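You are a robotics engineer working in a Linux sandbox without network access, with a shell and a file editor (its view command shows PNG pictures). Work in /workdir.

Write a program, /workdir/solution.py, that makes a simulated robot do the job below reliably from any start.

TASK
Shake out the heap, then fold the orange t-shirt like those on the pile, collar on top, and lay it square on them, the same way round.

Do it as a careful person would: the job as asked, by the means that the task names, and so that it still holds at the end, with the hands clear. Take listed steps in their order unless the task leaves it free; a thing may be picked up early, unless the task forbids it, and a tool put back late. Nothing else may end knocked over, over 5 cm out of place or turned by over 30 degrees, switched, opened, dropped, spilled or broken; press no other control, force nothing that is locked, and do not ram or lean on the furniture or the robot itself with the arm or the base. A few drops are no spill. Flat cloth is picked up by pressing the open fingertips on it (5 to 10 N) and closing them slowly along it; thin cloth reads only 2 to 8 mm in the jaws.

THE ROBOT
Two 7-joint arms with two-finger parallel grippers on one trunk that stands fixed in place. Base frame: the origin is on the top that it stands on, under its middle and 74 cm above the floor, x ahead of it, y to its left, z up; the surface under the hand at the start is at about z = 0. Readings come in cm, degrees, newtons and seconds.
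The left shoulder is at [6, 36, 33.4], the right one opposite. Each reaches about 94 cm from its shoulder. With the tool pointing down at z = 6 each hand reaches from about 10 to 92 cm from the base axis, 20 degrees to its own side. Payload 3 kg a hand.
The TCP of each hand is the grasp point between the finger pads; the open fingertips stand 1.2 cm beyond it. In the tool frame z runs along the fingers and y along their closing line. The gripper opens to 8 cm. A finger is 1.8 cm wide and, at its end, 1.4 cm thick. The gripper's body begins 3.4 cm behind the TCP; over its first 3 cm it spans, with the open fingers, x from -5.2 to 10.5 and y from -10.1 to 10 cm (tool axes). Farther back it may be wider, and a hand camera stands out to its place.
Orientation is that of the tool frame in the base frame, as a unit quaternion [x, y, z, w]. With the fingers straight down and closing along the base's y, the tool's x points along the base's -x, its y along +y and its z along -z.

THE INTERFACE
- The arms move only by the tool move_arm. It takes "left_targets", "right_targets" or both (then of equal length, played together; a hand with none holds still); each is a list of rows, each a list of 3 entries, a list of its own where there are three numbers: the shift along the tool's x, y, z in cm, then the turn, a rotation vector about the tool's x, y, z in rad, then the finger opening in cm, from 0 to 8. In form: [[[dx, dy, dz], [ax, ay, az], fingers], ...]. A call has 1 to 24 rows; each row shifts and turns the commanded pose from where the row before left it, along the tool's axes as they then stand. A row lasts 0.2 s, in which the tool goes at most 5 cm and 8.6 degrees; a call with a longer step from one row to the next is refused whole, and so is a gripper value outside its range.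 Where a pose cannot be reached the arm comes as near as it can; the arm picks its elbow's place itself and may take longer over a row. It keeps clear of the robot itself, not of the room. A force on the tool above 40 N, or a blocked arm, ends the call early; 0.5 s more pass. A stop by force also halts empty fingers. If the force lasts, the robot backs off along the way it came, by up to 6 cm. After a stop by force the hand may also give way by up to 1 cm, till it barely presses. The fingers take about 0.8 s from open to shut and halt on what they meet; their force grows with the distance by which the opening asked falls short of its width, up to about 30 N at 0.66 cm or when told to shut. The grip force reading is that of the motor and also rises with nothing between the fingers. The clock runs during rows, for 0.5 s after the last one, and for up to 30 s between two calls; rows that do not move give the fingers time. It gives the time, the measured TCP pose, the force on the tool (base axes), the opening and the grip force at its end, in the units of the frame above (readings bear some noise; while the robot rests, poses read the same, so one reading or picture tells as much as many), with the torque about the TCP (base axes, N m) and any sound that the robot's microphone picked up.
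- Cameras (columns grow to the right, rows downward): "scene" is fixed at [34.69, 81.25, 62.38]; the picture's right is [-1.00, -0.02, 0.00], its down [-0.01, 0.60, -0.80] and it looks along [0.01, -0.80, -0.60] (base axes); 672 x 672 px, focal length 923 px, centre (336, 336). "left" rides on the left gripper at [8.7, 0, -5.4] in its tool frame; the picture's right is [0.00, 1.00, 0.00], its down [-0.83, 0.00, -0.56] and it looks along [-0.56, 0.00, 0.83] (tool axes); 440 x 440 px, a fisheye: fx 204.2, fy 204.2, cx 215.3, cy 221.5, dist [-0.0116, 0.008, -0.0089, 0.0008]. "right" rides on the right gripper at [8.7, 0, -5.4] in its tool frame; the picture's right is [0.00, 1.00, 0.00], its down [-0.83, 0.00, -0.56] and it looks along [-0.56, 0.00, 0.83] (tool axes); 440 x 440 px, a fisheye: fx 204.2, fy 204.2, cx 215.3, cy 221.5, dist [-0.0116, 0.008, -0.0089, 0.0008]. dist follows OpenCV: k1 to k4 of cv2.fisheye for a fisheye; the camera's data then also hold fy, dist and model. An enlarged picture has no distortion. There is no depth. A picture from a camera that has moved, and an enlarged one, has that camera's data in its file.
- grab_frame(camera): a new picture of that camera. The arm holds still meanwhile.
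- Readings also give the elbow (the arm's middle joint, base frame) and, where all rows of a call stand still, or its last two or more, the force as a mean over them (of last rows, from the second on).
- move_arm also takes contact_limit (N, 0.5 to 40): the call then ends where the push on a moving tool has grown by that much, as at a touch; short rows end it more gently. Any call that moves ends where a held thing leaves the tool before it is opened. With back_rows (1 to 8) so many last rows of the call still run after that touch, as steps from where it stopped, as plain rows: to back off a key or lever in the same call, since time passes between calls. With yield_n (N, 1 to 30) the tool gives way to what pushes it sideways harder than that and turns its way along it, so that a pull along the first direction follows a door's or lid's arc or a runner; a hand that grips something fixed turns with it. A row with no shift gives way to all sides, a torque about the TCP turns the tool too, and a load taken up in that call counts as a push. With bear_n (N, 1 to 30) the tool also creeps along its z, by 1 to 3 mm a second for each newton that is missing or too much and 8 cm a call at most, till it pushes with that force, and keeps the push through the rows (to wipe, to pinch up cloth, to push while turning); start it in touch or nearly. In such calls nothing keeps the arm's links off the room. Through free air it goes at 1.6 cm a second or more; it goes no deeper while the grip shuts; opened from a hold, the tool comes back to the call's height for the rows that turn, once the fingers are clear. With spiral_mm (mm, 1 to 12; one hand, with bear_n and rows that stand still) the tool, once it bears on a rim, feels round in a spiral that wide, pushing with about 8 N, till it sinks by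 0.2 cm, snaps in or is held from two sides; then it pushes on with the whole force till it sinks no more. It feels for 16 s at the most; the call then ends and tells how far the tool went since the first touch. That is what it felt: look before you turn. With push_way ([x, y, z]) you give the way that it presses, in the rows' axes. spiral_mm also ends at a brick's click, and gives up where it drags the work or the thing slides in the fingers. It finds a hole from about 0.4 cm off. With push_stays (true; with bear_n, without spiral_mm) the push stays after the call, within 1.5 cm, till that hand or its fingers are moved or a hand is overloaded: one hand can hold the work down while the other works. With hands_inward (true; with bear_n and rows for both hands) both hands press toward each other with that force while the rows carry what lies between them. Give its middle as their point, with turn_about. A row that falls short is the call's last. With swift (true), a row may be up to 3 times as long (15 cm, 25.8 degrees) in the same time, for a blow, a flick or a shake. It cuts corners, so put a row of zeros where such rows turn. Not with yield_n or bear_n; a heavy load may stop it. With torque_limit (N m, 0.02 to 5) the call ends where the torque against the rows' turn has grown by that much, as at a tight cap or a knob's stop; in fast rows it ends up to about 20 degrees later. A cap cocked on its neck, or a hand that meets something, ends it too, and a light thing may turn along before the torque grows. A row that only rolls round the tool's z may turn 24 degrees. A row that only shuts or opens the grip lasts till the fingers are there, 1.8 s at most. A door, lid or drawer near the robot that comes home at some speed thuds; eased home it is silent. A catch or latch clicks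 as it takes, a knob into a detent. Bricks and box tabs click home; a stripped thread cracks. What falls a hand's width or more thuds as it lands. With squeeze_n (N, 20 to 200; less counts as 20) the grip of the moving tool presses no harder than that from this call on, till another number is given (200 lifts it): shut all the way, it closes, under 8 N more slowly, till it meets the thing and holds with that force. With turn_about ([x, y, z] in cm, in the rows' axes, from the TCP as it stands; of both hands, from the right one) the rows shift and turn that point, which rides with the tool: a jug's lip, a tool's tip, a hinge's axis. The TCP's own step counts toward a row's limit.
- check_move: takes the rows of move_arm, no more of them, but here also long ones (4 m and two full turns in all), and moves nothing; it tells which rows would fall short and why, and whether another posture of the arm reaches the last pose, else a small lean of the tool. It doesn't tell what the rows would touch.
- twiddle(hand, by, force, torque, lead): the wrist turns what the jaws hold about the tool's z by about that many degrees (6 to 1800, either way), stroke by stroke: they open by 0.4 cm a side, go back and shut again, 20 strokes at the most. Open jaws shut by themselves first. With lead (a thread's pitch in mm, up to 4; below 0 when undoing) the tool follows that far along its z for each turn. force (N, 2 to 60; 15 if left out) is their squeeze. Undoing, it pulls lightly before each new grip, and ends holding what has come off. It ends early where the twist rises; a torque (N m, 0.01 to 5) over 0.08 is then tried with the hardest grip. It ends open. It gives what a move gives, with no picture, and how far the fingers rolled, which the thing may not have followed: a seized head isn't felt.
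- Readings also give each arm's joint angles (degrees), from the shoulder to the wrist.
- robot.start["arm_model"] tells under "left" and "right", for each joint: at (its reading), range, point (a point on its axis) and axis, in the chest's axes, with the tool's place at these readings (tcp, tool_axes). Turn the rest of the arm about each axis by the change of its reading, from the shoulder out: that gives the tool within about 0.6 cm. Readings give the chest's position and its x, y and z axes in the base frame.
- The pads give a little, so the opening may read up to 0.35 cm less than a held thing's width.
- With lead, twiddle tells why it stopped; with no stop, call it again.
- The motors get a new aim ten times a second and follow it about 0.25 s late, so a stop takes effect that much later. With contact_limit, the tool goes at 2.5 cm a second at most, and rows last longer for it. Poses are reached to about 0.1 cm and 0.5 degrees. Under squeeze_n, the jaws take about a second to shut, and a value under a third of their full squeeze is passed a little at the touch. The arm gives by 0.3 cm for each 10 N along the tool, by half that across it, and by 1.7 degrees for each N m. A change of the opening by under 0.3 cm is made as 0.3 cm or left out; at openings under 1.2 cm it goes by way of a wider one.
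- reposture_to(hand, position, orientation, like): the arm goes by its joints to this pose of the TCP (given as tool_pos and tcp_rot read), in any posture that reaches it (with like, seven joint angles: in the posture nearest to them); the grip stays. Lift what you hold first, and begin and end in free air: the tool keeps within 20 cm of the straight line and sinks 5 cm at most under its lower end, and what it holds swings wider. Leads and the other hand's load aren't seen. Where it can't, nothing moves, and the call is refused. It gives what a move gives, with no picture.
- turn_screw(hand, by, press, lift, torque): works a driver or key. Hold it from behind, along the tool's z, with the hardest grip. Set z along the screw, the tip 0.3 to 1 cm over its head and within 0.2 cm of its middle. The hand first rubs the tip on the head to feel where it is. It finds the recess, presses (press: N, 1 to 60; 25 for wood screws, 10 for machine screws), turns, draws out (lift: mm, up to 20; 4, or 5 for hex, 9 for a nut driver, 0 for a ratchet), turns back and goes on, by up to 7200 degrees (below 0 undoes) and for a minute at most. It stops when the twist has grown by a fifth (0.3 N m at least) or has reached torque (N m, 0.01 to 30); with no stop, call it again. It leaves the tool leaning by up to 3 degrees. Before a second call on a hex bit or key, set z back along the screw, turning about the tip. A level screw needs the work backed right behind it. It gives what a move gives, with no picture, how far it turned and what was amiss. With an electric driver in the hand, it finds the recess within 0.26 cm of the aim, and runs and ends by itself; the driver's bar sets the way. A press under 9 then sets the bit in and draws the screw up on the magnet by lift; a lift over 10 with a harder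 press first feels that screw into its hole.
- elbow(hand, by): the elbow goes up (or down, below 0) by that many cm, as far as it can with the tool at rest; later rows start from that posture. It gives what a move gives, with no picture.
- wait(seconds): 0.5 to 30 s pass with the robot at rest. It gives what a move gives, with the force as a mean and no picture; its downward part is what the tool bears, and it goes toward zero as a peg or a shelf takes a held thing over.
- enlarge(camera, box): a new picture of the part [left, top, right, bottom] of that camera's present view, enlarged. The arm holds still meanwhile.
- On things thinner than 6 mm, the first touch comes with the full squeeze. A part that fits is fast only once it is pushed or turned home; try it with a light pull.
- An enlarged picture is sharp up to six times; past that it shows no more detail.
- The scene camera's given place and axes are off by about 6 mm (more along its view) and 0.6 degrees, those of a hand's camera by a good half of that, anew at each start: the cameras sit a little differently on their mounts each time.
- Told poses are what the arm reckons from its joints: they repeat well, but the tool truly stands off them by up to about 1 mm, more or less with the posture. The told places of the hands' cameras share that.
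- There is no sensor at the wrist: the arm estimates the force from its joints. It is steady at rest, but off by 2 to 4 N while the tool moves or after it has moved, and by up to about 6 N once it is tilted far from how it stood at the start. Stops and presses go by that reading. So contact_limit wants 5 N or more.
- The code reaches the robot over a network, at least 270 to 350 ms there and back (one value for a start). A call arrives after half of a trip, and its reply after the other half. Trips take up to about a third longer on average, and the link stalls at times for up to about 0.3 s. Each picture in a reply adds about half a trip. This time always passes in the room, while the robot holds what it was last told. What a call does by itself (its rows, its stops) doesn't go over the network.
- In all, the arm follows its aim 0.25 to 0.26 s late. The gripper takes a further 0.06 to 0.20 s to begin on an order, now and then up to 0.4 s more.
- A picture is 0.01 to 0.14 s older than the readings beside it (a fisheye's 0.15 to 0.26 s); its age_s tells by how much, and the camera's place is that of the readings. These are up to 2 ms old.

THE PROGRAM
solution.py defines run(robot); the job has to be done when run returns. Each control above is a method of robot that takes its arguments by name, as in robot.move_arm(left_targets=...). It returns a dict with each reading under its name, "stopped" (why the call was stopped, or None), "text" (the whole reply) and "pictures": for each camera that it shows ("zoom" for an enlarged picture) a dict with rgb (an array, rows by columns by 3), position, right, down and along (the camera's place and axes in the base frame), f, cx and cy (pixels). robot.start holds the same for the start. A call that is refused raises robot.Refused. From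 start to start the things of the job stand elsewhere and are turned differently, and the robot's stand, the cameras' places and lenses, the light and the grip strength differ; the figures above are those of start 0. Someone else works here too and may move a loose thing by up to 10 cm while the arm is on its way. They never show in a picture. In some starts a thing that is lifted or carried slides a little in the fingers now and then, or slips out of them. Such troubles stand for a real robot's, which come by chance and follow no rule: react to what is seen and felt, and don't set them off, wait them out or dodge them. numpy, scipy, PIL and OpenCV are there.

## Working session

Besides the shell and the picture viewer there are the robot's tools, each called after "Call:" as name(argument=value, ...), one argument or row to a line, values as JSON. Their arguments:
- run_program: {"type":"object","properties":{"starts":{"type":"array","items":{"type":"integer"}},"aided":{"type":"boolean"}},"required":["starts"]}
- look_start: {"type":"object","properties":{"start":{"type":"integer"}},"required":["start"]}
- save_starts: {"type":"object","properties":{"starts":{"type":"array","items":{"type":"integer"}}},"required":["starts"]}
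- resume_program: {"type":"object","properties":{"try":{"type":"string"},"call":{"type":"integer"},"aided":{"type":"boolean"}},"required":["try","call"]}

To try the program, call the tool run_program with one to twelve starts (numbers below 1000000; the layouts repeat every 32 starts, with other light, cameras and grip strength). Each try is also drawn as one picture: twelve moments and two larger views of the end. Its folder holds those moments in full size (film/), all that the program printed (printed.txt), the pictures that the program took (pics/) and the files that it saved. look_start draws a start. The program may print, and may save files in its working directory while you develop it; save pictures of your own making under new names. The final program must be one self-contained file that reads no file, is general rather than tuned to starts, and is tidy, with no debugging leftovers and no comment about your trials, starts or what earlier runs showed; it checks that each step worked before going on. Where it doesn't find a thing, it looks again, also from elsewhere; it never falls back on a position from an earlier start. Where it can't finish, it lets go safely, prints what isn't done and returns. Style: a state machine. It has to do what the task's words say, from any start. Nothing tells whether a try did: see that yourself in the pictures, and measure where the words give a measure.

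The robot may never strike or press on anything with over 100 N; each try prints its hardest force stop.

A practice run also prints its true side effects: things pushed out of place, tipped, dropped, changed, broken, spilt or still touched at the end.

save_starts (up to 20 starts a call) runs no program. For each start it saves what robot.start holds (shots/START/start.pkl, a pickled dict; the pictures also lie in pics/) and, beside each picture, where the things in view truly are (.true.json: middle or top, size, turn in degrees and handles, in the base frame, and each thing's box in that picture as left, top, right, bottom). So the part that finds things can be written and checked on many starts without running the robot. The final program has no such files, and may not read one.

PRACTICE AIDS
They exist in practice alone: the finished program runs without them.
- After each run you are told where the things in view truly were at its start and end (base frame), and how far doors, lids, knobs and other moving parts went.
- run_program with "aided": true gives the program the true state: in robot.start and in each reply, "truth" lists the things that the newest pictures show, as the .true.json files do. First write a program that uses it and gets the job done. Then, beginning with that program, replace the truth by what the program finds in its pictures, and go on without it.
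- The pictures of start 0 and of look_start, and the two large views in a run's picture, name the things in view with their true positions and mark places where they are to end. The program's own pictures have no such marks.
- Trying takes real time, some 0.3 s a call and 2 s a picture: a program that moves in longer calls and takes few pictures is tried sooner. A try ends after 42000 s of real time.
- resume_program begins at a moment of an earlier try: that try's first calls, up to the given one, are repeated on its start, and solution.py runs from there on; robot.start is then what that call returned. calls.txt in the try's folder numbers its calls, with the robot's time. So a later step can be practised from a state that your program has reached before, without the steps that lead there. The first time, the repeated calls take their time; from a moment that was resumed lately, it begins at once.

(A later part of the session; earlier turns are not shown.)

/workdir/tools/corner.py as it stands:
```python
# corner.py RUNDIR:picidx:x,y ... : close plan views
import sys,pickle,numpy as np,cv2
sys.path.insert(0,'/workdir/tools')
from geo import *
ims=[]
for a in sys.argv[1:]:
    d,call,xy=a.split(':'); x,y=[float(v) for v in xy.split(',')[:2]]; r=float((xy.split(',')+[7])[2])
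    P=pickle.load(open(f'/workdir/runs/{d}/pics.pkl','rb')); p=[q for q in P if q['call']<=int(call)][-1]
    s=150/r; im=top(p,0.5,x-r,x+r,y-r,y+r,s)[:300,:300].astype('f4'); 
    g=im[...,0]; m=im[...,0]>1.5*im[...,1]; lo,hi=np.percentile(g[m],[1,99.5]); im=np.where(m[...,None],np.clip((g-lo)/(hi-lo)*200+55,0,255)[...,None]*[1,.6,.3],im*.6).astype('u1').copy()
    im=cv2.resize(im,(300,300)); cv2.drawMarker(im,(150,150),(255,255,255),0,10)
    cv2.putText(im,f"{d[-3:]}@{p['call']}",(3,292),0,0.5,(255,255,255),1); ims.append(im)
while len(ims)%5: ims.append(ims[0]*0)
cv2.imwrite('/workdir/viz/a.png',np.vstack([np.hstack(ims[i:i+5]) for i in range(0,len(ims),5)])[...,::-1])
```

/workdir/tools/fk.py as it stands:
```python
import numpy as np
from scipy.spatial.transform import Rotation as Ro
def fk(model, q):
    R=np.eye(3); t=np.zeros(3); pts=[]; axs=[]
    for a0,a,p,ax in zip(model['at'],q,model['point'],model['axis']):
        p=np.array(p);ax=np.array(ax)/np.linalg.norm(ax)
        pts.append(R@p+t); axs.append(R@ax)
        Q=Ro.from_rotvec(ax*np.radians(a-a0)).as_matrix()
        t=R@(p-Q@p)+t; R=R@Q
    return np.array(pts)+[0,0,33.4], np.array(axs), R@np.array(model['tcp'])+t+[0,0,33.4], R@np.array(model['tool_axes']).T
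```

View /workdir/viz/a.png

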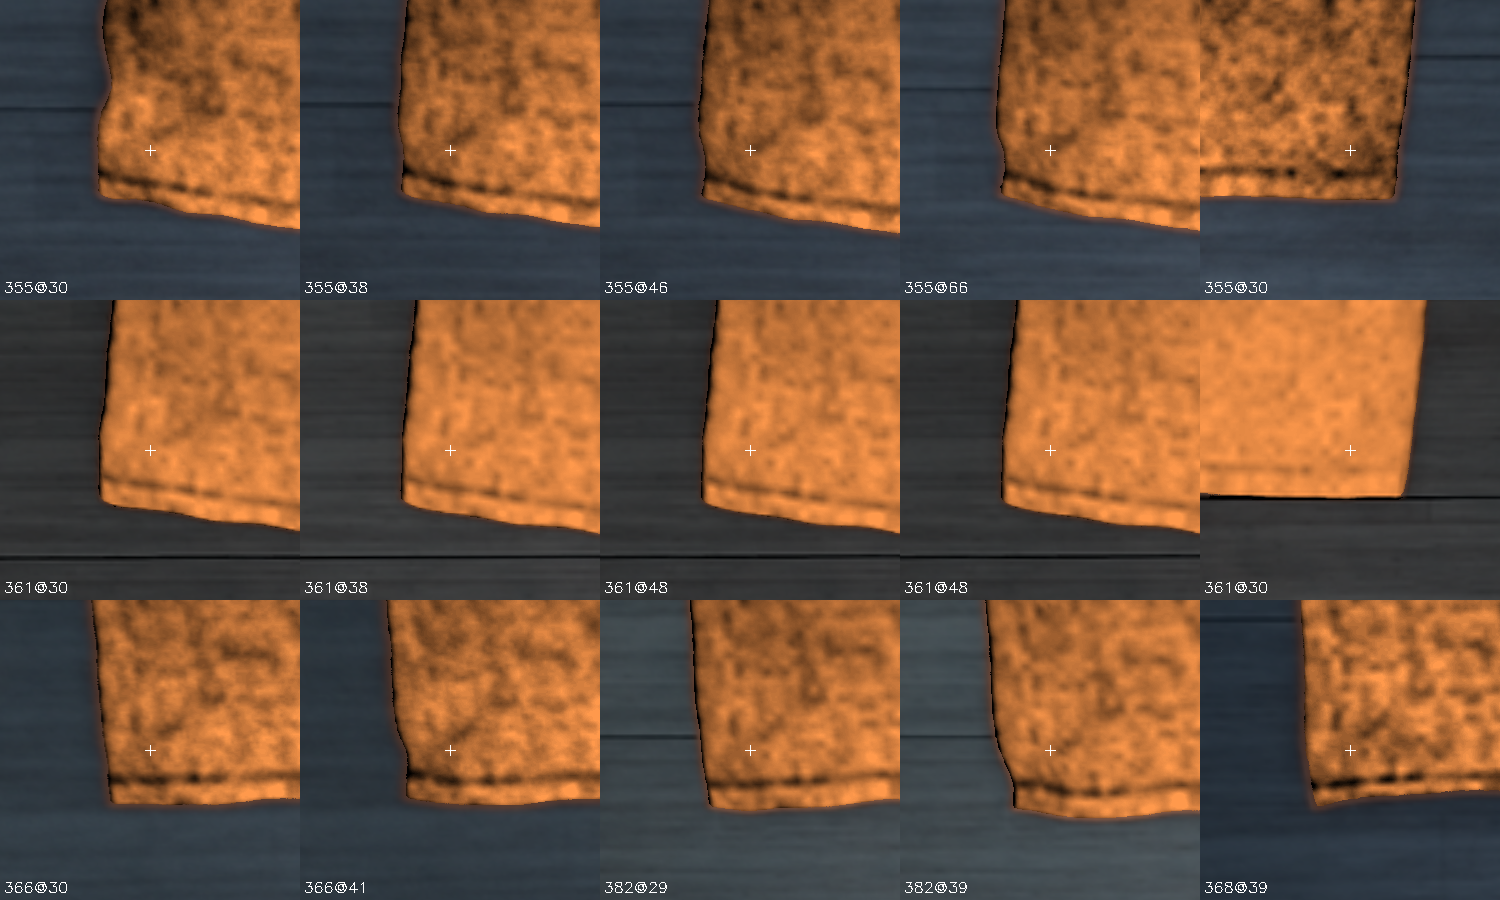

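```bash
cd /workdir; grep -n "def turn_over" -A42 src_v2/d_task.py; grep -n "def pinch" -A30 src_v2/c_motion.py; for d in runs/021_start*; do echo $d; grep -h " turn_over move_arm" $d/log.txt | grep -E "L\([-0-9.]*,[-0-9.]*,[12]\.[0-9]\) g[01]" | cut -c1-170 | sed -E 's/F\([^)]*\) //g' | head -3; done; python3 tools/pinches.py 023 025 fold_side draw_sleeves fold_hem stack shake_open hang
```

```text
341:    def turn_over(self):
342-        """Holds the shirt up by the hem's corners, and lays it back up with the collar toward the robot."""
343-        up, across = self.hem.up, leftward(left_of(self.hem.up))
344-        skew = heading(HEM_SKEW)
345-        inward = {h: skew[1] * up - SIDE[h] * skew[0] * across for h in HANDS}
346-        grips = {}
347-        for hand in HANDS:
348-            ideal = self.hem.middle + SIDE[hand] * self.hem.width / 2 * across
349-            corner = self.shirt.outline[np.argmin(np.linalg.norm(self.shirt.outline - ideal, axis=1))]
350-            grips[hand] = corner + 1.3 * inward[hand] + 1.2 * (HEM_SKEW < 20) * up
351-        span = np.linalg.norm(grips["left"] - grips["right"]) - 2 * EDGE_DRIFT * skew[0] + 0.6
352-        turn = wrapped(90 - bearing(across))
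353-        hang = SHIRT_LENGTH - 2.5
354-        limit = self.room.wall - 8.5
355-
356-        def plan_for(yaws, top):
357-            after = {h: yaws[h] + turn for h in HANDS}
358-            y = max(0.0, self.pile_edge() + 19, self.pile_edge(top + 8, top + 22) + 26)
359-            spare = max(top + hang - limit, 0)
360-            lay = [(32, 54), (top, hang + 4.5), (top + 4, hang - 3.5), (top + 20, hang - 19.5)]
361-            lay += [(top + hang - spare, spare + 2.6), (top + hang - spare - max(spare - 5, 0), 2.6)]
362-            return ([{h: Aim(at(grips[h], PRESS_HEIGHT), yaws[h], 3.5, exact=True) for h in HANDS}]
363-                    + [pair(x, y, z, span, after) for x, z in lay])
364-
365-        choices = list(product(turns_of({h: closing_along(inward[h]) for h in HANDS}), (0, 2, 4, 6)))
366-        plan = self.easiest([plan_for(yaws, np.clip(limit - hang, 11, 20) + more) for yaws, more in choices],
367-                            [5 * more for _, more in choices])
368-        self.take(plan, drift={h: EDGE_DRIFT * inward[h] for h in HANDS})
369-        self.carry([{h: self.arms.aims[h].to(at(self.arms.place(h)[:2] + 6 * up, 22)) for h in HANDS}, plan[1]])
370-        if SHAKE_BY_HEM:
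371-            self.shake()
372-        self.carry([plan[2], {**plan[2], "rows": 3}], speed=3.5)
373-        self.carry(plan[3:], speed=3.8)
374-        self.let_go(HANDS)
375-        self.shirt_near = np.mean([plan[k][h].place[:2] for k in (2, -1) for h in HANDS], 0)
376-        self.left_to_do = "the shirt is not folded or laid on the pile"
377-        return "inspect"
378-
379-    # ------------------------------------------------------------ states: folding
380-
381-    def inspect_sides(self):
382-        """Looks at the shirt lying back up, and chooses the next sleeve to smooth or the next fold to make."""
383-        since_laid = list(takewhile(lambda step: step not in ("hang", "shake_open", "turn_over"), self.history[::-1]))
291:    def pinch(self, grips, drift=None, force=8.0):
292-        """Comes down open on the cloth, presses, and closes along it. Gives the thickness in each pair of jaws.
293-
294-        drift shifts a hand while it closes, so that one finger moves less than the other.
295-        """
296-        self.move([{h: grip.to(grip.place + [0, 0, 4.5]) for h, grip in grips.items()},
297-                   {h: replace(grip, exact=True) for h, grip in grips.items()}])
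298-        pressed = {h: self.aims[h] for h in grips}
299-        shut = {h: aim.to(aim.place + at(drift[h] if drift else 0.3 * heading(aim.yaw), 0), gap=0.0)
300-                for h, aim in pressed.items()}
301-        self.move([{**pressed, "rows": 6}, {**shut, "rows": 6}], keep_lean=True, bear_n=force)
302-        return {hand: self.gap(hand) for hand in grips}
runs/021_start32
30 turn_over move_arm t=74.6 n=12 L(35.5,15.2,1.6) g0.42 Fz4.6 J(4,22,24,152,-5,21) R(33.4,-9.4,1.6) g0.45 Fz8.8 J(44,21,-0,148,27,24)  
34 turn_over move_arm t=89.2 n=18 L(56.6,13.3,2.7) g0.42 Fz0.1 J(-2,37,25,120,-38,33) R(56.5,-11.9,2.5) g0.42 Fz0.1 J(39,35,-12,122,5,27)  
runs/021_start35
30 turn_over move_arm t=81.9 n=12 L(48.7,17.5,1.6) g0.29 Fz9.5 J(-0,29,20,136,-4,24) R(42.5,-7.0,1.5) g0.29 Fz8.4 J(58,28,-16,139,13,17)  
34 turn_over move_arm t=96.4 n=18 L(60.5,13.1,2.5) g0.26 Fz-1.0 J(1,40,21,115,-27,30) R(60.7,-12.9,2.7) g0.29 Fz1.3 J(42,39,-18,115,24,30)  
runs/021_start38
30 turn_over move_arm t=87.1 n=12 L(33.8,10.1,1.5) g0.3 Fz7.0 J(21,22,15,152,-44,14) R(36.2,-15.6,1.7) g0.41 Fz10.3 J(17,20,15,152,35,20)  
33 turn_over move_arm t=98.2 n=18 L(60.4,13.3,2.6) g0.3 Fz-0.7 J(-2,40,23,115,-30,31) R(60.5,-13.4,2.6) g0.44 Fz-0.5 J(16,37,6,116,-8,27)  
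runs/021_start39
30 turn_over move_arm t=85.3 n=12 L(33.1,12.7,1.5) g0.23 Fz3.2 J(33,19,7,158,4,7) R(33.9,-13.1,1.6) g0.33 Fz10.9 J(38,19,4,154,42,14) stopped in row 12 (right hand): the 
39 turn_over move_arm t=108.2 n=12 L(33.8,12.1,1.7) g0.15 Fz0.8 J(35,19,7,154,36,14) R(34.2,-12.3,1.7) g0.4 Fz2.0 J(36,19,6,154,37,14)  
42 turn_over move_arm t=120.2 n=18 L(56.8,16.0,2.7) g0.15 Fz-0.4 J(44,34,-20,127,-20,20) R(56.4,-9.0,2.3) g0.4 Fz0.9 J(47,36,-17,122,-11,20)  
runs/021_start41
runs/021_start43
runs/021_start46
32 turn_over move_arm t=83.4 n=12 L(52.9,23.9,1.6) g0.35 Fz4.1 J(20,29,-5,134,9,22) R(45.6,2.4,1.5) g0.55 Fz9.4 J(40,34,4,124,-5,21)  
35 turn_over move_arm t=95.9 n=18 L(60.5,22.7,2.6) g0.35 Fz1.1 J(14,34,-0,119,2,31) R(60.4,-0.7,2.5) g0.25 Fz1.8 J(19,44,13,105,-9,30)  
runs/021_start48
30 turn_over move_arm t=81.5 n=12 L(34.5,19.2,1.7) g0.22 Fz6.1 J(-25,25,41,159,-10,14) R(35.8,-6.8,1.5) g0.33 Fz7.3 J(47,23,-3,148,-9,12)  
34 turn_over move_arm t=95.0 n=18 L(60.5,26.1,2.6) g0.22 Fz1.4 J(-23,39,32,121,-60,35) R(60.4,-0.7,2.6) g0.33 Fz0.0 J(34,43,-1,106,-4,28)  
runs/021_start50
runs/021_start54
41 turn_over move_arm t=121.0 n=12 L(33.4,12.7,1.8) g0.31 Fz0.5 J(29,19,10,153,16,21) R(33.5,-12.6,1.6) g0.31 Fz2.7 J(36,19,4,152,22,21) stopped in row 12 (left hand): th
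49 turn_over move_arm t=142.5 n=12 L(33.0,10.9,1.6) g0.34 Fz19.7 J(35,20,6,151,21,22) R(33.6,-10.9,1.6) g0.34 Fz1.4 J(31,20,9,151,17,21)  
53 turn_over move_arm t=157.1 n=18 L(60.4,11.2,2.6) g0.34 Fz0.9 J(19,38,6,115,-8,28) R(60.4,-11.3,2.4) g0.34 Fz-0.3 J(6,39,16,115,13,27)  
runs/021_start61
30 turn_over move_arm t=78.2 n=12 L(25.9,18.2,1.7) g0.23 Fz1.4 J(-0,18,32,162,-1,27) R(21.4,-5.7,1.7) g0.28 Fz4.0 J(40,19,20,156,33,20) stopped in row 12 (left hand): the
38 turn_over move_arm t=110.7 n=12 L(26.0,16.6,1.6) g0.32 Fz12.8 J(27,15,14,162,15,22) R(22.0,-4.5,1.6) g0.39 Fz8.0 J(24,22,31,157,4,12) stopped in row 12 (left hand): th
runs/021_start62
31 turn_over move_arm t=85.1 n=12 L(21.2,20.5,1.8) g0.0 Fz8.3 J(-26,26,40,165,41,35) R(22.8,-5.5,1.7) g0.35 Fz3.3 J(54,19,6,153,-49,24)  
42 turn_over move_arm t=114.2 n=12 L(21.1,19.9,1.8) g0.0 Fz3.9 J(-14,23,32,164,49,39) R(23.5,-4.6,1.7) g0.47 Fz2.7 J(64,19,-5,155,-33,14)  
draw_sleeves L 025_start352  57 ( 34.6, 16.3,1.9) drift 1.5 @ -96 along  -2 across  14 gap 0.43 
draw_sleeves L 023_start323  44 ( 39.5, 15.9,1.8) drift 1.6 @ -94 along  -1 across  15 gap 0.36 
draw_sleeves L 023_start334 127 ( 39.9, 23.9,1.9) drift 1.4 @ -92 along  -0 across  15 gap 0.30 
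draw_sleeves L 025_start366  58 ( 36.1, 24.1,1.7) drift 1.6 @ -92 along  -1 across  15 gap 0.23 
draw_sleeves L 023_start336  44 ( 38.8, 28.8,1.7) drift 1.6 @ -93 along  -1 across  15 gap 0.29 
draw_sleeves L 025_start374  58 ( 35.9, 15.6,1.9) drift 1.5 @ -90 along   0 across  15 gap 0.31 
draw_sleeves L 023_start320  45 ( 33.4, 17.7,1.8) drift 1.7 @ -97 along  -1 across  15 gap 0.47 
draw_sleeves L 025_start353  69 ( 34.0, 15.5,1.9) drift 1.5 @ -95 along  -1 across  15 gap 0.36 
draw_sleeves L 023_start331  47 ( 26.6, 12.3,2.1) drift 1.6 @-107 along  -6 across  18 gap 0.53 
draw_sleeves L 023_start329  46 ( 29.7, 13.6,1.9) drift 1.6 @ -88 along  -0 across  19 gap 0.53 
draw_sleeves L 023_start349  55 ( 28.4, 12.1,2.0) drift 1.6 @-101 along  -4 across  20 gap 0.27 
draw_sleeves L 023_start338  57 ( 28.4, 21.1,2.3) drift 1.6 @-103 along  -5 across  23 gap 0.32 
draw_sleeves L 023_start350  46 ( 30.7, 26.8,2.0) drift 1.5 @ -97 along  -2 across  25 gap 0.36 
draw_sleeves L 025_start359  46 ( 28.3, 18.4,2.0) drift 1.6 @ -91 along  -5 across  25 gap 0.22 
draw_sleeves L 025_start382  99 ( 26.5, 31.5,2.0) drift 1.7 @ -99 along  -5 across  35 gap 0.27 
draw_sleeves R 023_start331  47 ( 24.3,-18.3,1.9) drift 1.6 @  97 along  -3 across -24 gap 0.25 
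draw_sleeves R 023_start349  55 ( 27.6,-13.9,2.1) drift 1.6 @  92 along  -1 across -19 gap 0.31 
draw_sleeves R 023_start329  46 ( 29.9,-14.6,1.9) drift 1.4 @  98 along  -3 across -19 gap 0.28 
draw_sleeves R 023_start320  45 ( 32.5,-14.2,1.9) drift 1.6 @  91 along  -0 across -16 gap 0.33 
draw_sleeves R 023_start323  44 ( 39.7,-17.3,1.7) drift 1.6 @  90 along  -0 across -16 gap 0.29 
draw_sleeves R 025_start359  46 ( 33.8,-16.9,1.7) drift 1.5 @ 106 along   0 across -15 gap 0.44 
draw_sleeves R 023_start350  46 ( 28.3, -1.0,1.9) drift 1.6 @  87 along   1 across -15 gap 0.36 
draw_sleeves R 023_start338  57 ( 28.4, -9.9,1.9) drift 1.7 @  98 along  -2 across -15 gap 0.37 
draw_sleeves R 025_start352  57 ( 35.8,-16.8,1.8) drift 1.5 @  94 along  -1 across -15 gap 0.31 
draw_sleeves R 025_start382  99 ( 26.1, -3.3,2.0) drift 1.5 @  90 along  -0 across -15 gap 0.32 
draw_sleeves R 025_start374  58 ( 37.4,-15.7,1.9) drift 1.6 @  95 along  -2 across -14 gap 0.47 
draw_sleeves R 025_start353  69 ( 33.2,-20.0,1.8) drift 1.5 @  98 along  -3 across -14 gap 0.32 
draw_sleeves R 025_start366  58 ( 39.2, -7.3,1.8) drift 1.6 @  93 along  -1 across -10 gap 0.38 
draw_sleeves R 023_start334 127 ( 41.3, -1.6,2.0) drift 1.5 @  95 along  -1 across -10 gap 0.23 
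draw_sleeves R 023_start336  44 ( 38.7, -5.1,1.6) drift 1.7 @  85 along   1 across  -9 gap 0.44 
fold_hem    L 025_start368  86 ( 60.1,  9.8,2.3) drift 1.1 @-125 along -11 across -27 gap 0.26 
fold_hem    L 025_start353  95 ( 55.3, 10.4,1.7) drift 0.8 @ -43 along  -7 across  -7 gap 0.20 
fold_hem    L 025_start353 107 ( 54.1,  9.1,1.8) drift 1.0 @-129 along  -8 across  -6 gap 0.32 
fold_hem    L 025_start374  85 ( 58.4,  4.2,2.5) drift 1.1 @-128 along  -8 across  -6 gap 0.23 
fold_hem    L 025_start353 119 ( 50.7, 10.5,2.4) drift 1.0 @-133 along  -4 across  -4 gap 0.40 
fold_hem    L 025_start352  85 ( 54.5,  6.7,1.6) drift 0.9 @-129 along  -7 across   1 gap 0.43 
fold_hem    L 025_start366  83 ( 56.0, 17.9,2.1) drift 1.1 @ -55 along -13 across  16 gap 0.61 
fold_hem    L 025_start359  79 ( 53.1,  7.0,2.0) drift 1.1 @ -38 along  -8 across  19 gap 0.24 
fold_hem    R 025_start353 119 ( 50.4, -0.2,2.5) drift 1.1 @  64 along -20 across -26 gap 0.46 
fold_hem    R 025_start352  85 ( 54.5, -7.3,2.2) drift 1.1 @  54 along -14 across -23 gap 0.43 
fold_hem    R 025_start353 107 ( 53.5, -2.8,3.0) drift 1.3 @  62 along -21 across -23 gap 0.16 
fold_hem    R 025_start374  85 ( 59.8, -7.9,2.0) drift 1.2 @  72 along -15 across -20 gap 0.23 
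fold_hem    R 025_start368  86 ( 60.1, -2.5,1.8) drift 1.1 @  45 along  -8 across   0 gap 0.31 
fold_hem    R 025_start353  95 ( 55.5, -2.7,1.9) drift 0.3 @ 120 along -10 across  12 gap 0.40 
fold_hem    R 025_start366  83 ( 58.1,  5.2,2.1) drift 0.9 @ 130 along  -9 across  14 gap 0.27 
fold_hem    R 025_start359  79 ( 54.8, -5.7,2.0) drift 1.3 @ 127 along -21 across  22 gap 0.24 
fold_side   L 023_start350  80 ( 28.2, -3.5,1.8) drift 1.5 @  89 along   0 across -10 gap 0.44 
fold_side   L 023_start350  97 ( 26.5, -1.1,1.7) drift 1.5 @  92 along  -2 across -10 gap 0.40 
fold_side   L 023_start350  89 ( 32.9, -0.9,1.9) drift 1.4 @  90 along  -0 across  -9 gap 0.48 
fold_side   L 023_start336  61 ( 37.7, -8.0,1.5) drift 1.4 @  91 along  -0 across  -5 gap 0.47 
fold_side   L 023_start330  72 ( 23.4,-15.0,1.7) drift 1.4 @  95 along  -0 across  -5 gap 0.45 
fold_side   L 023_start349  91 ( 20.6,-17.3,1.8) drift 1.7 @  91 along  -0 across  -5 gap 0.31 
fold_side   L 023_start338  76 ( 28.8,-12.2,1.6) drift 1.6 @  91 along  -0 across  -5 gap 0.32 
fold_side   L 023_start329  81 ( 21.4,-17.0,1.8) drift 1.4 @  88 along   1 across  -5 gap 0.53 
fold_side   L 023_start329  64 ( 29.4,-15.0,1.7) drift 1.6 @  90 along   0 across  -0 gap 0.40 
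fold_side   L 025_start359  70 ( 31.6,-21.7,1.6) drift 1.6 @ 101 along   0 across  -0 gap 0.24 
fold_side   L 023_start330  64 ( 33.0,-12.1,1.8) drift 1.7 @  97 along  -0 across  -0 gap 0.46 
fold_side   L 025_start353  78 ( 56.7, 15.5,1.5) drift 1.8 @ -96 along   0 across  -0 gap 0.42 
fold_side   L 025_start368  77 ( 32.5,-16.4,1.5) drift 1.6 @  86 along  -0 across  -0 gap 0.26 
fold_side   L 023_start334  55 ( 38.1, -8.9,1.5) drift 1.5 @  90 along  -0 across   0 gap 0.27 
fold_side   L 023_start342  54 ( 38.6,-19.7,1.6) drift 1.6 @  90 along   0 across   0 gap 0.31 
fold_side   L 023_start349  83 ( 27.9,-15.5,1.9) drift 1.7 @  93 along   1 across   0 gap 0.43 
fold_side   L 023_start323  63 ( 38.9,-21.2,1.5) drift 1.7 @  83 along   0 across   0 gap 0.40 
fold_side   L 023_start330  80 ( 38.2,-11.0,1.9) drift 1.6 @  97 along   0 across   0 gap 0.42 
fold_side   L 023_start331  84 ( 23.0,-21.1,1.6) drift 1.5 @  79 along  -1 across   0 gap 0.23 
fold_side   L 023_start320  63 ( 31.1,-21.5,1.5) drift 1.5 @  87 along   0 across   1 gap 0.33 
fold_side   L 025_start359  55 ( 53.4, 13.2,1.6) drift 1.6 @ -81 along   0 across   4 gap 0.26 
fold_side   L 025_start374  68 ( 57.3, 11.3,1.9) drift 1.7 @ -85 along   0 across   5 gap 0.43 
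fold_side   L 025_start374  76 ( 38.8,-19.4,1.9) drift 1.6 @  99 along   2 across   5 gap 0.39 
fold_side   L 025_start368  57 ( 59.3, 17.5,1.7) drift 1.5 @ -91 along   0 across   5 gap 0.53 
fold_side   L 025_start352  68 ( 54.8, 13.0,1.6) drift 1.6 @ -87 along   1 across   6 gap 0.36 
fold_side   L 025_start366  75 ( 40.4, -9.6,1.5) drift 1.4 @  93 along   0 across  10 gap 0.46 
fold_side   L 025_start353  86 ( 32.8,-15.0,1.6) drift 1.5 @  89 along  -1 across  10 gap 0.36 
fold_side   L 025_start366  67 ( 54.8, 21.9,1.7) drift 1.6 @ -85 along   0 across  10 gap 0.15 
fold_side   L 025_start352  77 ( 33.0,-19.6,1.7) drift 1.5 @  91 along   1 across  11 gap 0.31 
fold_side   R 025_start366  75 ( 57.7, -3.1,2.0) drift 1.5 @ 110 along  -3 across -26 gap 0.42 
fold_side   R 025_start366  67 ( 36.3, 25.9,1.6) drift 1.5 @ -78 along  -3 across -15 gap 0.30 
fold_side   R 025_start353  78 ( 33.9, 19.4,1.9) drift 1.6 @ -92 along   1 across -15 gap 0.44 
fold_side   R 025_start352  68 ( 35.0, 17.6,1.8) drift 1.6 @ -78 along  -3 across -14 gap 0.38 
fold_side   R 025_start374  76 ( 60.8,-12.3,1.5) drift 1.6 @  98 along  -2 across -10 gap 0.23 
fold_side   R 025_start374  68 ( 34.4, 14.6,1.5) drift 1.5 @ -81 along  -2 across -10 gap 0.47 
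fold_side   R 025_start368  57 ( 34.1, 24.6,1.6) drift 1.7 @ -86 along   1 across  -6 gap 0.37 
fold_side   R 025_start353  86 ( 55.5, -8.3,1.7) drift 1.5 @  91 along   0 across  -5 gap 0.42 
fold_side   R 025_start352  77 ( 55.4,-12.1,2.0) drift 1.5 @  96 along  -0 across  -5 gap 0.19 
fold_side   R 025_start368  77 ( 60.0, -8.1,1.7) drift 1.6 @  92 along  -0 across  -4 gap 0.26 
fold_side   R 023_start334  47 ( 37.5, 28.9,1.5) drift 1.6 @ -87 along   0 across  -1 gap 0.27 
< truncated lines 174-190 >
..._start349  65 ( 28.8, 11.1,1.7) drift 1.5 @ -95 along  -1 across   5 gap 0.31 
fold_side   R 023_start329  72 ( 21.9,  8.7,2.0) drift 1.4 @ -99 along  -2 across   9 gap 0.38 
fold_side   R 023_start330  56 ( 26.5,  7.5,2.2) drift 1.5 @ -92 along  -0 across   9 gap 0.28 
fold_side   R 023_start349  99 ( 19.2,  2.8,2.1) drift 1.4 @ -94 along  -0 across  15 gap 0.51 
fold_side   R 025_start382 110 ( 26.5, 31.9,1.8) drift 1.5 @ -99 along  -4 across  20 gap 0.53 
hang        L 025_start362  12 ( 37.6, 30.6,1.7) drift 0.2 @  82 along  -7 across -16 gap 0.38 
hang        L 025_start374  12 ( 55.9, 28.0,1.7) drift 0.0 @  60 along   3 across -16 gap 0.43 
hang        L 025_start368  12 ( 44.4, 36.8,1.7) drift 0.2 @  69 along -10 across -14 gap 0.39 
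hang        L 025_start366  12 ( 58.4, 31.4,1.6) drift 0.2 @  68 along  -6 across -13 gap 0.42 
hang        L 023_start327  11 ( 48.9, 37.3,1.6) drift 0.1 @  69 along  -6 across -13 gap 0.38 
hang        L 025_start359  13 ( 49.2, 36.7,1.7) drift 0.2 @  75 along  -7 across -12 gap 0.40 
hang        L 023_start338  12 ( 37.8, 34.5,1.8) drift 0.1 @  81 along -13 across -11 gap 0.39 
hang        L 023_start323  11 ( 58.1, 18.4,1.7) drift 0.1 @  71 along  -2 across -11 gap 0.40 
hang        L 023_start329  12 ( 38.4, 24.9,1.7) drift 0.1 @ 117 along -11 across -11 gap 0.45 
hang        L 023_start342  11 ( 55.7, 29.0,1.7) drift 0.2 @ 123 along -13 across -10 gap 0.44 
hang        L 025_start361  13 ( 38.5, 25.7,1.7) drift 0.2 @ 124 along -12 across  -9 gap 0.37 
hang        L 023_start349  12 ( 31.6, 23.6,1.9) drift 0.1 @ -31 along  23 across  -9 gap 0.39 
hang        L 025_start355  12 ( 58.3, 18.9,1.6) drift 0.1 @  13 along   9 across  -7 gap 0.40 
hang        L 023_start336  11 ( 43.9, 37.6,1.7) drift 0.2 @ -40 along  17 across  -5 gap 0.43 
hang        L 025_start363  12 ( 32.2, 19.9,1.7) drift 0.1 @ 115 along -22 across  -1 gap 0.43 
hang        L 025_start352  12 ( 50.2, 24.6,1.6) drift 0.2 @ -27 along  11 across   0 gap 0.43 
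hang        L 023_start330 110 ( 26.7,-10.8,1.7) drift 0.0 @ -95 along  15 across   1 gap 0.40 
hang        L 023_start350  12 ( 40.6, 35.1,1.7) drift 0.1 @ 137 along -21 across   1 gap 0.42 
hang        L 025_start382  12 ( 41.1, 33.6,1.6) drift 0.0 @ 150 along -21 across   6 gap 0.38 
hang        L 023_start320  11 ( 49.7, 24.5,1.7) drift 0.1 @ -55 along  10 across   6 gap 0.40 
hang        L 023_start330  11 ( 36.9, 30.4,1.8) drift 0.2 @ -54 along  17 across   6 gap 0.44 
hang        L 025_start381  13 ( 32.4, 23.0,1.8) drift 0.2 @ 149 along -23 across   9 gap 0.37 
hang        L 025_start353  13 ( 47.7, 19.7,1.7) drift 0.2 @-164 along  -6 across  13 gap 0.40 
hang        L 023_start334  12 ( 58.0, 31.2,1.6) drift 0.1 @-142 along  -2 across  15 gap 0.40 
hang        L 023_start331  13 ( 31.4, 19.6,1.8) drift 0.1 @ 170 along -13 across  18 gap 0.37 
hang        R 023_start334  79 ( 42.1,-37.5,6.2) drift 0.1 @ -70 along  17 across -12 gap 0.20 
hang        R 023_start336  84 ( 53.9,-30.9,5.9) drift 0.2 @   8 along  19 across  -8 gap 0.42 
hang        R 023_start323  87 ( 55.8,-41.1,5.8) drift 0.1 @ 130 along -14 across  -2 gap 0.29 
hang        R 023_start349 130 ( 42.1,-47.2,5.7) drift 0.0 @  58 along   0 across   0 gap 0.31 
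hang        R 023_start329 104 ( 41.9,-45.2,5.7) drift 0.1 @  -1 along   9 across   0 gap 0.40 
hang        R 023_start331 111 ( 31.2,-51.4,5.8) drift 0.1 @ -43 along  10 across   3 gap 0.30 
shake_open  L 023_start331  23 ( 40.2, 23.1,2.0) drift 0.1 @ -37 along  11 across -29 gap 0.35 
shake_open  L 023_start349 142 ( 31.5, 21.3,1.8) drift 0.2 @  36 along  -3 across -22 gap 0.35 
shake_open  L 025_start363  23 ( 40.4, 22.6,1.9) drift 0.2 @  38 along -35 across -22 gap 0.41 
shake_open  L 023_start329 116 ( 31.9, 17.4,1.9) drift 0.1 @   3 along   4 across -20 gap 0.60 
shake_open  L 023_start330 121 ( 34.3, 19.4,1.8) drift 0.1 @  -3 along   6 across -20 gap 0.33 
shake_open  L 023_start342  22 ( 37.3, 23.8,1.8) drift 0.1 @  13 along  -0 across -20 gap 0.44 
shake_open  L 023_start320  22 ( 40.5, 22.7,2.0) drift 0.1 @ -13 along   4 across -20 gap 0.62 STOP
shake_open  L 025_start382  22 ( 42.6, 34.1,1.7) drift 0.1 @-176 along  -7 across -20 gap 0.44 
shake_open  L 023_start336 105 ( 62.1, 25.4,1.5) drift 0.1 @ -69 along   8 across -19 gap 0.29 
shake_open  L 025_start353  24 ( 45.2, 22.6,1.7) drift 0.2 @ 140 along   2 across -19 gap 0.42 
shake_open  L 023_start330  22 ( 38.9, 24.7,1.7) drift 0.2 @  27 along  -8 across -18 gap 0.44 
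shake_open  L 025_start368  22 ( 43.1, 34.8,1.8) drift 0.0 @ 142 along   9 across -18 gap 0.36 STOP
shake_open  L 025_start361  60 ( 27.2, 16.6,1.7) drift 0.1 @  78 along -11 across -18 gap 0.00 
shake_open  L 025_start362  22 ( 44.6, 23.9,1.6) drift 0.2 @ -12 along   3 across -15 gap 0.38 
shake_open  L 023_start329 126 ( 33.9, 11.9,1.9) drift 0.1 @  57 along   2 across -11 gap 0.35 
shake_open  L 023_start329  22 ( 39.9, 23.9,1.7) drift 0.2 @  58 along -17 across -11 gap 0.35 
shake_open  L 025_start368  32 ( 33.5, 13.0,1.6) drift 0.1 @  16 along   8 across  -8 gap 0.42 
shake_open  L 023_start327  59 ( 56.1, 19.7,1.5) drift 0.0 @-114 along  25 across  -5 gap 0.00 
shake_open  L 023_start338  22 ( 43.3, 26.1,1.9) drift 0.1 @  65 along -21 across  -3 gap 0.44 
shake_open  L 025_start355  23 ( 37.8, 24.5,1.7) drift 0.1 @ -83 along  20 across  -2 gap 0.40 STOP
shake_open  L 023_start323 109 ( 60.4, 19.6,1.4) drift 0.1 @ -93 along  -0 across  -0 gap 0.68 
shake_open  L 025_start361  68 ( 27.1, 16.7,1.7) drift 0.1 @ 123 along -18 across  -0 gap 0.00 
shake_open  L 023_start327  46 ( 32.4, 16.8,2.0) drift 0.1 @ -94 along  20 across   1 gap 0.46 
shake_open  L 025_start359  24 ( 41.4, 24.1,1.8) drift 0.1 @-101 along  14 across   2 gap 0.52 
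shake_open  L 023_start323  97 ( 40.8, 22.6,1.8) drift 0.3 @  82 along -20 across   3 gap 0.47 
shake_open  L 025_start366  23 ( 39.8, 32.5,1.6) drift 0.1 @ 111 along -20 across   3 gap 0.46 
shake_open  L 025_start374  22 ( 35.8, 21.8,2.0) drift 0.0 @-101 along  20 across   3 gap 0.39 
shake_open  L 023_start334  91 ( 40.6, 28.3,1.7) drift 0.2 @ -94 along -20 across   4 gap 0.51 
shake_open  L 023_start350  22 ( 37.9, 35.6,1.7) drift 0.1 @ 109 along -25 across   4 gap 0.44 
shake_open  L 023_start323  22 ( 41.1, 23.9,1.7) drift 0.0 @ 103 along -20 across   5 gap 0.40 
shake_open  L 023_start334 103 ( 42.1, 13.7,1.6) drift 0.1 @ -54 along   9 across   5 gap 0.27 
shake_open  L 025_start361  23 ( 39.5, 22.3,1.6) drift 0.1 @-123 along  19 across   7 gap 0.41 
shake_open  L 023_start336  21 ( 40.2, 35.2,1.7) drift 0.2 @ 128 along -18 across   9 gap 0.45 
shake_open  L 025_start352  22 ( 37.3, 21.1,1.8) drift 0.0 @ 118 along -17 across   9 gap 0.36 
shake_open  L 023_start327  23 ( 39.6, 25.8,1.6) drift 0.1 @ 145 along -15 across  13 gap 0.41 
shake_open  L 025_start353  34 ( 29.4,  9.0,1.7) drift 0.1 @-160 along -10 across  14 gap 0.38 
shake_open  L 023_start336  94 ( 42.2, 28.8,1.6) drift 0.1 @ -33 along  -4 across  16 gap 0.45 
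shake_open  L 023_start331 123 ( 27.2, 18.8,1.8) drift 0.0 @ 158 along -11 across  17 gap 0.28 
shake_open  L 023_start338  33 ( 18.5, 10.7,1.7) drift 0.1 @-136 along  -4 across  17 gap 0.39 
shake_open  L 023_start349  22 ( 33.6, 20.9,1.9) drift 0.2 @ 169 along  -8 across  19 gap 0.47 
shake_open  L 025_start381  23 ( 41.9, 23.6,2.0) drift 0.1 @  56 along -25 across  19 gap 0.00 
shake_open  L 023_start334  23 ( 36.8, 32.3,1.7) drift 0.1 @ 143 along -15 across  20 gap 0.45 
shake_open  R 023_start331  23 ( 35.7,-19.4,1.5) drift 0.2 @-179 along   5 across -20 gap 0.39 
shake_open  R 023_start349  22 ( 35.8,-19.2,1.6) drift 0.1 @-161 along  -6 across -19 gap 0.43 
shake_open  R 023_start336  94 ( 39.5, -8.3,1.9) drift 0.0 @-160 along -10 across -12 gap 0.42 
shake_open  R 025_start368  22 ( 37.9, -7.8,1.7) drift 0.0 @ 140 along  10 across -11 gap 0.42 STOP
shake_open  R 023_start336  21 ( 37.9, -8.3,1.6) drift 0.1 @ 154 along   4 across  -8 gap 0.47 
shake_open  R 023_start323 109 ( 47.3,-16.9,1.6) drift 0.1 @  55 along  10 across  -5 gap 0.43 
shake_open  R 023_start334  91 ( 36.9, -9.5,1.7) drift 0.0 @  99 along  15 across  -2 gap 0.45 
shake_open  R 023_start350  22 ( 38.2, -7.4,1.6) drift 0.0 @ 110 along   9 across  -2 gap 0.52 
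shake_open  R 023_start334 103 ( 61.5,-16.6,1.4) drift 0.3 @ -20 along  -0 across  -0 gap 0.44 
shake_open  R 023_start349 142 ( 36.4,-17.2,1.8) drift 0.1 @ -72 along -16 across  -0 gap 0.43 
shake_open  R 023_start330  22 ( 37.4,-19.1,1.6) drift 0.1 @  91 along  20 across  -0 gap 0.45 
shake_open  R 025_start361  23 ( 37.7,-17.2,1.6) drift 0.1 @ -90 along -15 across   0 gap 0.48 
shake_open  R 023_start334  23 ( 37.9, -9.6,1.6) drift 0.0 @ -89 along -10 across   0 gap 0.40 
shake_open  R 023_start327  59 ( 45.5, -7.1,1.9) drift 0.1 @-171 along  -4 across   1 gap 0.46 
shake_open  R 025_start353  24 ( 37.9,-17.5,1.6) drift 0.2 @  59 along  16 across   3 gap 0.36 
shake_open  R 023_start320  22 ( 37.5,-18.2,1.8) drift 0.0 @ -82 along -20 across   3 gap 0.50 STOP
shake_open  R 023_start336 105 ( 47.2, -1.9,1.7) drift 0.1 @-116 along  -1 across   4 gap 0.42 
shake_open  R 023_start329 116 ( 41.1,-19.1,1.6) drift 0.1 @  94 along  15 across   4 gap 0.42 
shake_open  R 025_start361  68 ( 43.3,-21.1,1.7) drift 0.1 @  90 along -31 across   5 gap 0.48 
shake_open  R 025_start359  24 ( 37.4,-15.9,1.6) drift 0.2 @ -57 along -12 across   7 gap 0.62 
shake_open  R 025_start382  22 ( 38.0, -6.6,1.4) drift 0.2 @  -9 along  -2 across   9 gap 0.46 
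shake_open  R 023_start329  22 ( 37.9,-18.6,1.6) drift 0.3 @ -50 along -11 across   9 gap 0.50 
shake_open  R 025_start352  22 ( 37.9,-16.7,1.7) drift 0.1 @  46 along  10 across  10 gap 0.43 
shake_open  R 023_start338  33 ( 46.5,-20.5,1.7) drift 0.2 @ -25 along -22 across  11 gap 0.39 
shake_open  R 025_start355  23 ( 37.6,-17.6,1.7) drift 0.1 @ -35 along  -8 across  12 gap 0.47 STOP
shake_open  R 023_start327  23 ( 38.1,-16.9,1.6) drift 0.1 @ -34 along  -8 across  12 gap 0.55 
shake_open  R 023_start323  97 ( 38.2,-17.8,1.6) drift 0.1 @  33 along   7 across  12 gap 0.29 
shake_open  R 023_start342  22 ( 37.4,-18.0,1.6) drift 0.1 @ -52 along  -9 across  13 gap 0.44 
shake_open  R 025_start362  22 ( 37.5,-17.6,1.6) drift 0.1 @  21 along   5 across  14 gap 0.46 
shake_open  R 025_start361  60 ( 43.4,-20.2,1.6) drift 0.2 @  18 along   5 across  14 gap 0.52 
shake_open  R 025_start363  23 ( 36.3,-17.3,1.6) drift 0.2 @ -10 along  -3 across  15 gap 0.49 
shake_open  R 025_start366  23 ( 38.1, -8.8,1.6) drift 0.2 @  -9 along  -2 across  15 gap 0.42 
shake_open  R 025_start374  22 ( 37.9,-17.2,1.6) drift 0.2 @  -8 along  -2 across  15 gap 0.51 
shake_open  R 023_start331 123 ( 35.3,-20.3,1.5) drift 0.2 @  30 along  14 across  15 gap 0.21 
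shake_open  R 023_start338  22 ( 38.0,-13.9,1.6) drift 0.1 @ -19 along  -0 across  16 gap 0.35 
shake_open  R 025_start381  23 ( 35.9,-17.2,1.6) drift 0.1 @ -18 along  -6 across  19 gap 0.39 
shake_open  R 023_start330 121 ( 38.4,-19.1,1.8) drift 0.0 @ -14 along  -5 across  20 gap 0.41 
shake_open  R 023_start323  22 ( 37.8,-18.5,1.5) drift 0.1 @   3 along  -4 across  20 gap 0.47 
shake_open  R 023_start327  46 ( 31.7,-16.5,1.7) drift 0.2 @   2 along  -9 across  21 gap 0.36 
shake_open  R 025_start368  32 ( 61.2,-17.3,1.8) drift 0.2 @  -4 along -22 across  22 gap 0.41 
shake_open  R 025_start353  34 ( 57.0,-20.7,1.8) drift 0.2 @  11 along -22 across  35 gap 0.36 
shake_open  R 023_start329 126 ( 46.6,-22.0,1.7) drift 0.2 @  17 along  -8 across  39 gap 0.00 
stack       L 023_start338 101 ( 32.1, 11.9,2.3) drift 2.6 @ 171 along -11 across -27 gap 0.76 
stack       L 023_start331  99 ( 32.6, 10.9,2.3) drift 2.0 @ 154 along  -9 across -26 gap 0.83 STOP
stack       L 023_start338  89 ( 32.9, 11.5,2.4) drift 2.6 @ 180 along -15 across -24 gap 0.78 
stack       L 023_start350 110 ( 33.5, 16.1,2.1) drift 2.4 @-171 along -13 across -24 gap 0.86 
stack       L 023_start334  68 ( 42.2, 14.8,2.4) drift 2.9 @-170 along -18 across -22 gap 0.68 
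stack       L 023_start336  74 ( 42.2, 16.3,2.0) drift 2.6 @ 176 along -14 across -21 gap 0.66 
stack       L 023_start329  94 ( 34.6,  5.6,2.6) drift 2.7 @ 179 along -14 across -20 gap 0.45 
stack       L 023_start320  76 ( 38.7,  3.4,2.2) drift 2.8 @ 177 along -14 across -16 gap 0.75 
stack       L 023_start323  76 ( 42.8,  3.0,2.3) drift 2.8 @ 178 along -14 across -15 gap 0.76 
stack       L 023_start342  67 ( 43.4,  5.7,2.2) drift 2.8 @ 179 along -14 across -15 gap 0.64 
stack       L 023_start330  93 ( 35.7,  5.0,2.3) drift 2.7 @-170 along -17 across -12 gap 0.75 
stack       L 025_start352  95 ( 42.6,  6.5,2.6) drift 2.7 @-178 along -10 across  -5 gap 0.41 
stack       L 025_start366  93 ( 44.0, 15.3,2.1) drift 2.7 @-172 along -11 across  -4 gap 0.34 
stack       L 025_start374  96 ( 41.5,  4.0,2.6) drift 2.7 @-169 along -10 across  -3 gap 0.82 
stack       L 025_start359  89 ( 34.8,  4.8,2.7) drift 2.7 @-167 along -11 across  -3 gap 0.84 
stack       L 023_start349 116 ( 30.0,  2.5,2.3) drift 2.7 @-170 along -15 across  -2 gap 0.86 
stack       L 025_start368  99 ( 39.5, 11.4,2.1) drift 2.7 @-174 along -10 across   1 gap 0.82 
stack       L 023_start342  76 ( 45.5,-36.9,6.2) drift 2.5 @   8 along  -7 across  22 gap 0.68 
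stack       R 023_start342  76 ( 48.4,-48.6,6.2) drift 2.7 @  14 along  -7 across -25 gap 0.81 
stack       R 025_start368  99 ( 40.7, -2.2,2.2) drift 2.7 @-175 along  -9 across   6 gap 0.48 
stack       R 025_start359  89 ( 37.8, -8.6,2.0) drift 2.7 @-170 along  -9 across   7 gap 0.80 
stack       R 025_start352  95 ( 42.6, -7.0,2.0) drift 2.6 @ 176 along -10 across  10 gap 0.24 
stack       R 023_start334  68 ( 42.6,  3.6,2.2) drift 2.7 @ 179 along -20 across  24 gap 0.68 
stack       R 023_start323  76 ( 42.0, -8.5,2.5) drift 2.7 @ 165 along -21 across  25 gap 0.76 
stack       R 025_start374  96 ( 43.8, -9.4,2.1) drift 2.7 @-178 along -14 across  25 gap 0.70 
stack       R 023_start320  76 ( 37.7, -8.3,2.6) drift 2.9 @ 171 along -19 across  26 gap 0.88 
stack       R 023_start350 110 ( 35.3,  4.6,1.9) drift 2.3 @-173 along -16 across  27 gap 0.62 
stack       R 023_start342  67 ( 42.7, -5.9,2.4) drift 2.9 @ 171 along -18 across  27 gap 0.70 
stack       R 023_start336  74 ( 41.4,  5.0,2.1) drift 2.6 @ 170 along -19 across  27 gap 0.82 
stack       R 025_start366  93 ( 45.2,  1.8,2.1) drift 2.7 @ 175 along -18 across  28 gap 0.68 
stack       R 023_start338 101 ( 31.9, -0.0,2.1) drift 2.5 @ 176 along -17 across  28 gap 0.64 
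stack       R 023_start338  89 ( 33.1, -0.2,2.5) drift 2.6 @ 178 along -15 across  30 gap 0.74 
stack       R 023_start331  99 ( 31.0, -1.7,2.9) drift 1.3 @-174 along -19 across  32 gap 1.06 STOP
stack       R 023_start349 116 ( 32.1, -9.3,2.5) drift 3.0 @ 180 along -18 across  34 gap 0.27 
stack       R 023_start330  93 ( 37.2, -6.8,3.2) drift 2.9 @ 177 along -20 across  38 gap 0.63 
stack       R 023_start329  94 ( 34.2, -5.1,2.2) drift 2.7 @ 170 along -20 across  45 gap 0.78 
```

```bash
cd /workdir
python3 tools/rows.py 025 352 353 359 366 368 374 s=3.6 box=5,72,-32,36 tags=inspect_sides,inspect_packet per=7 grid=0
```

```text
(1446, 1708, 3)
```

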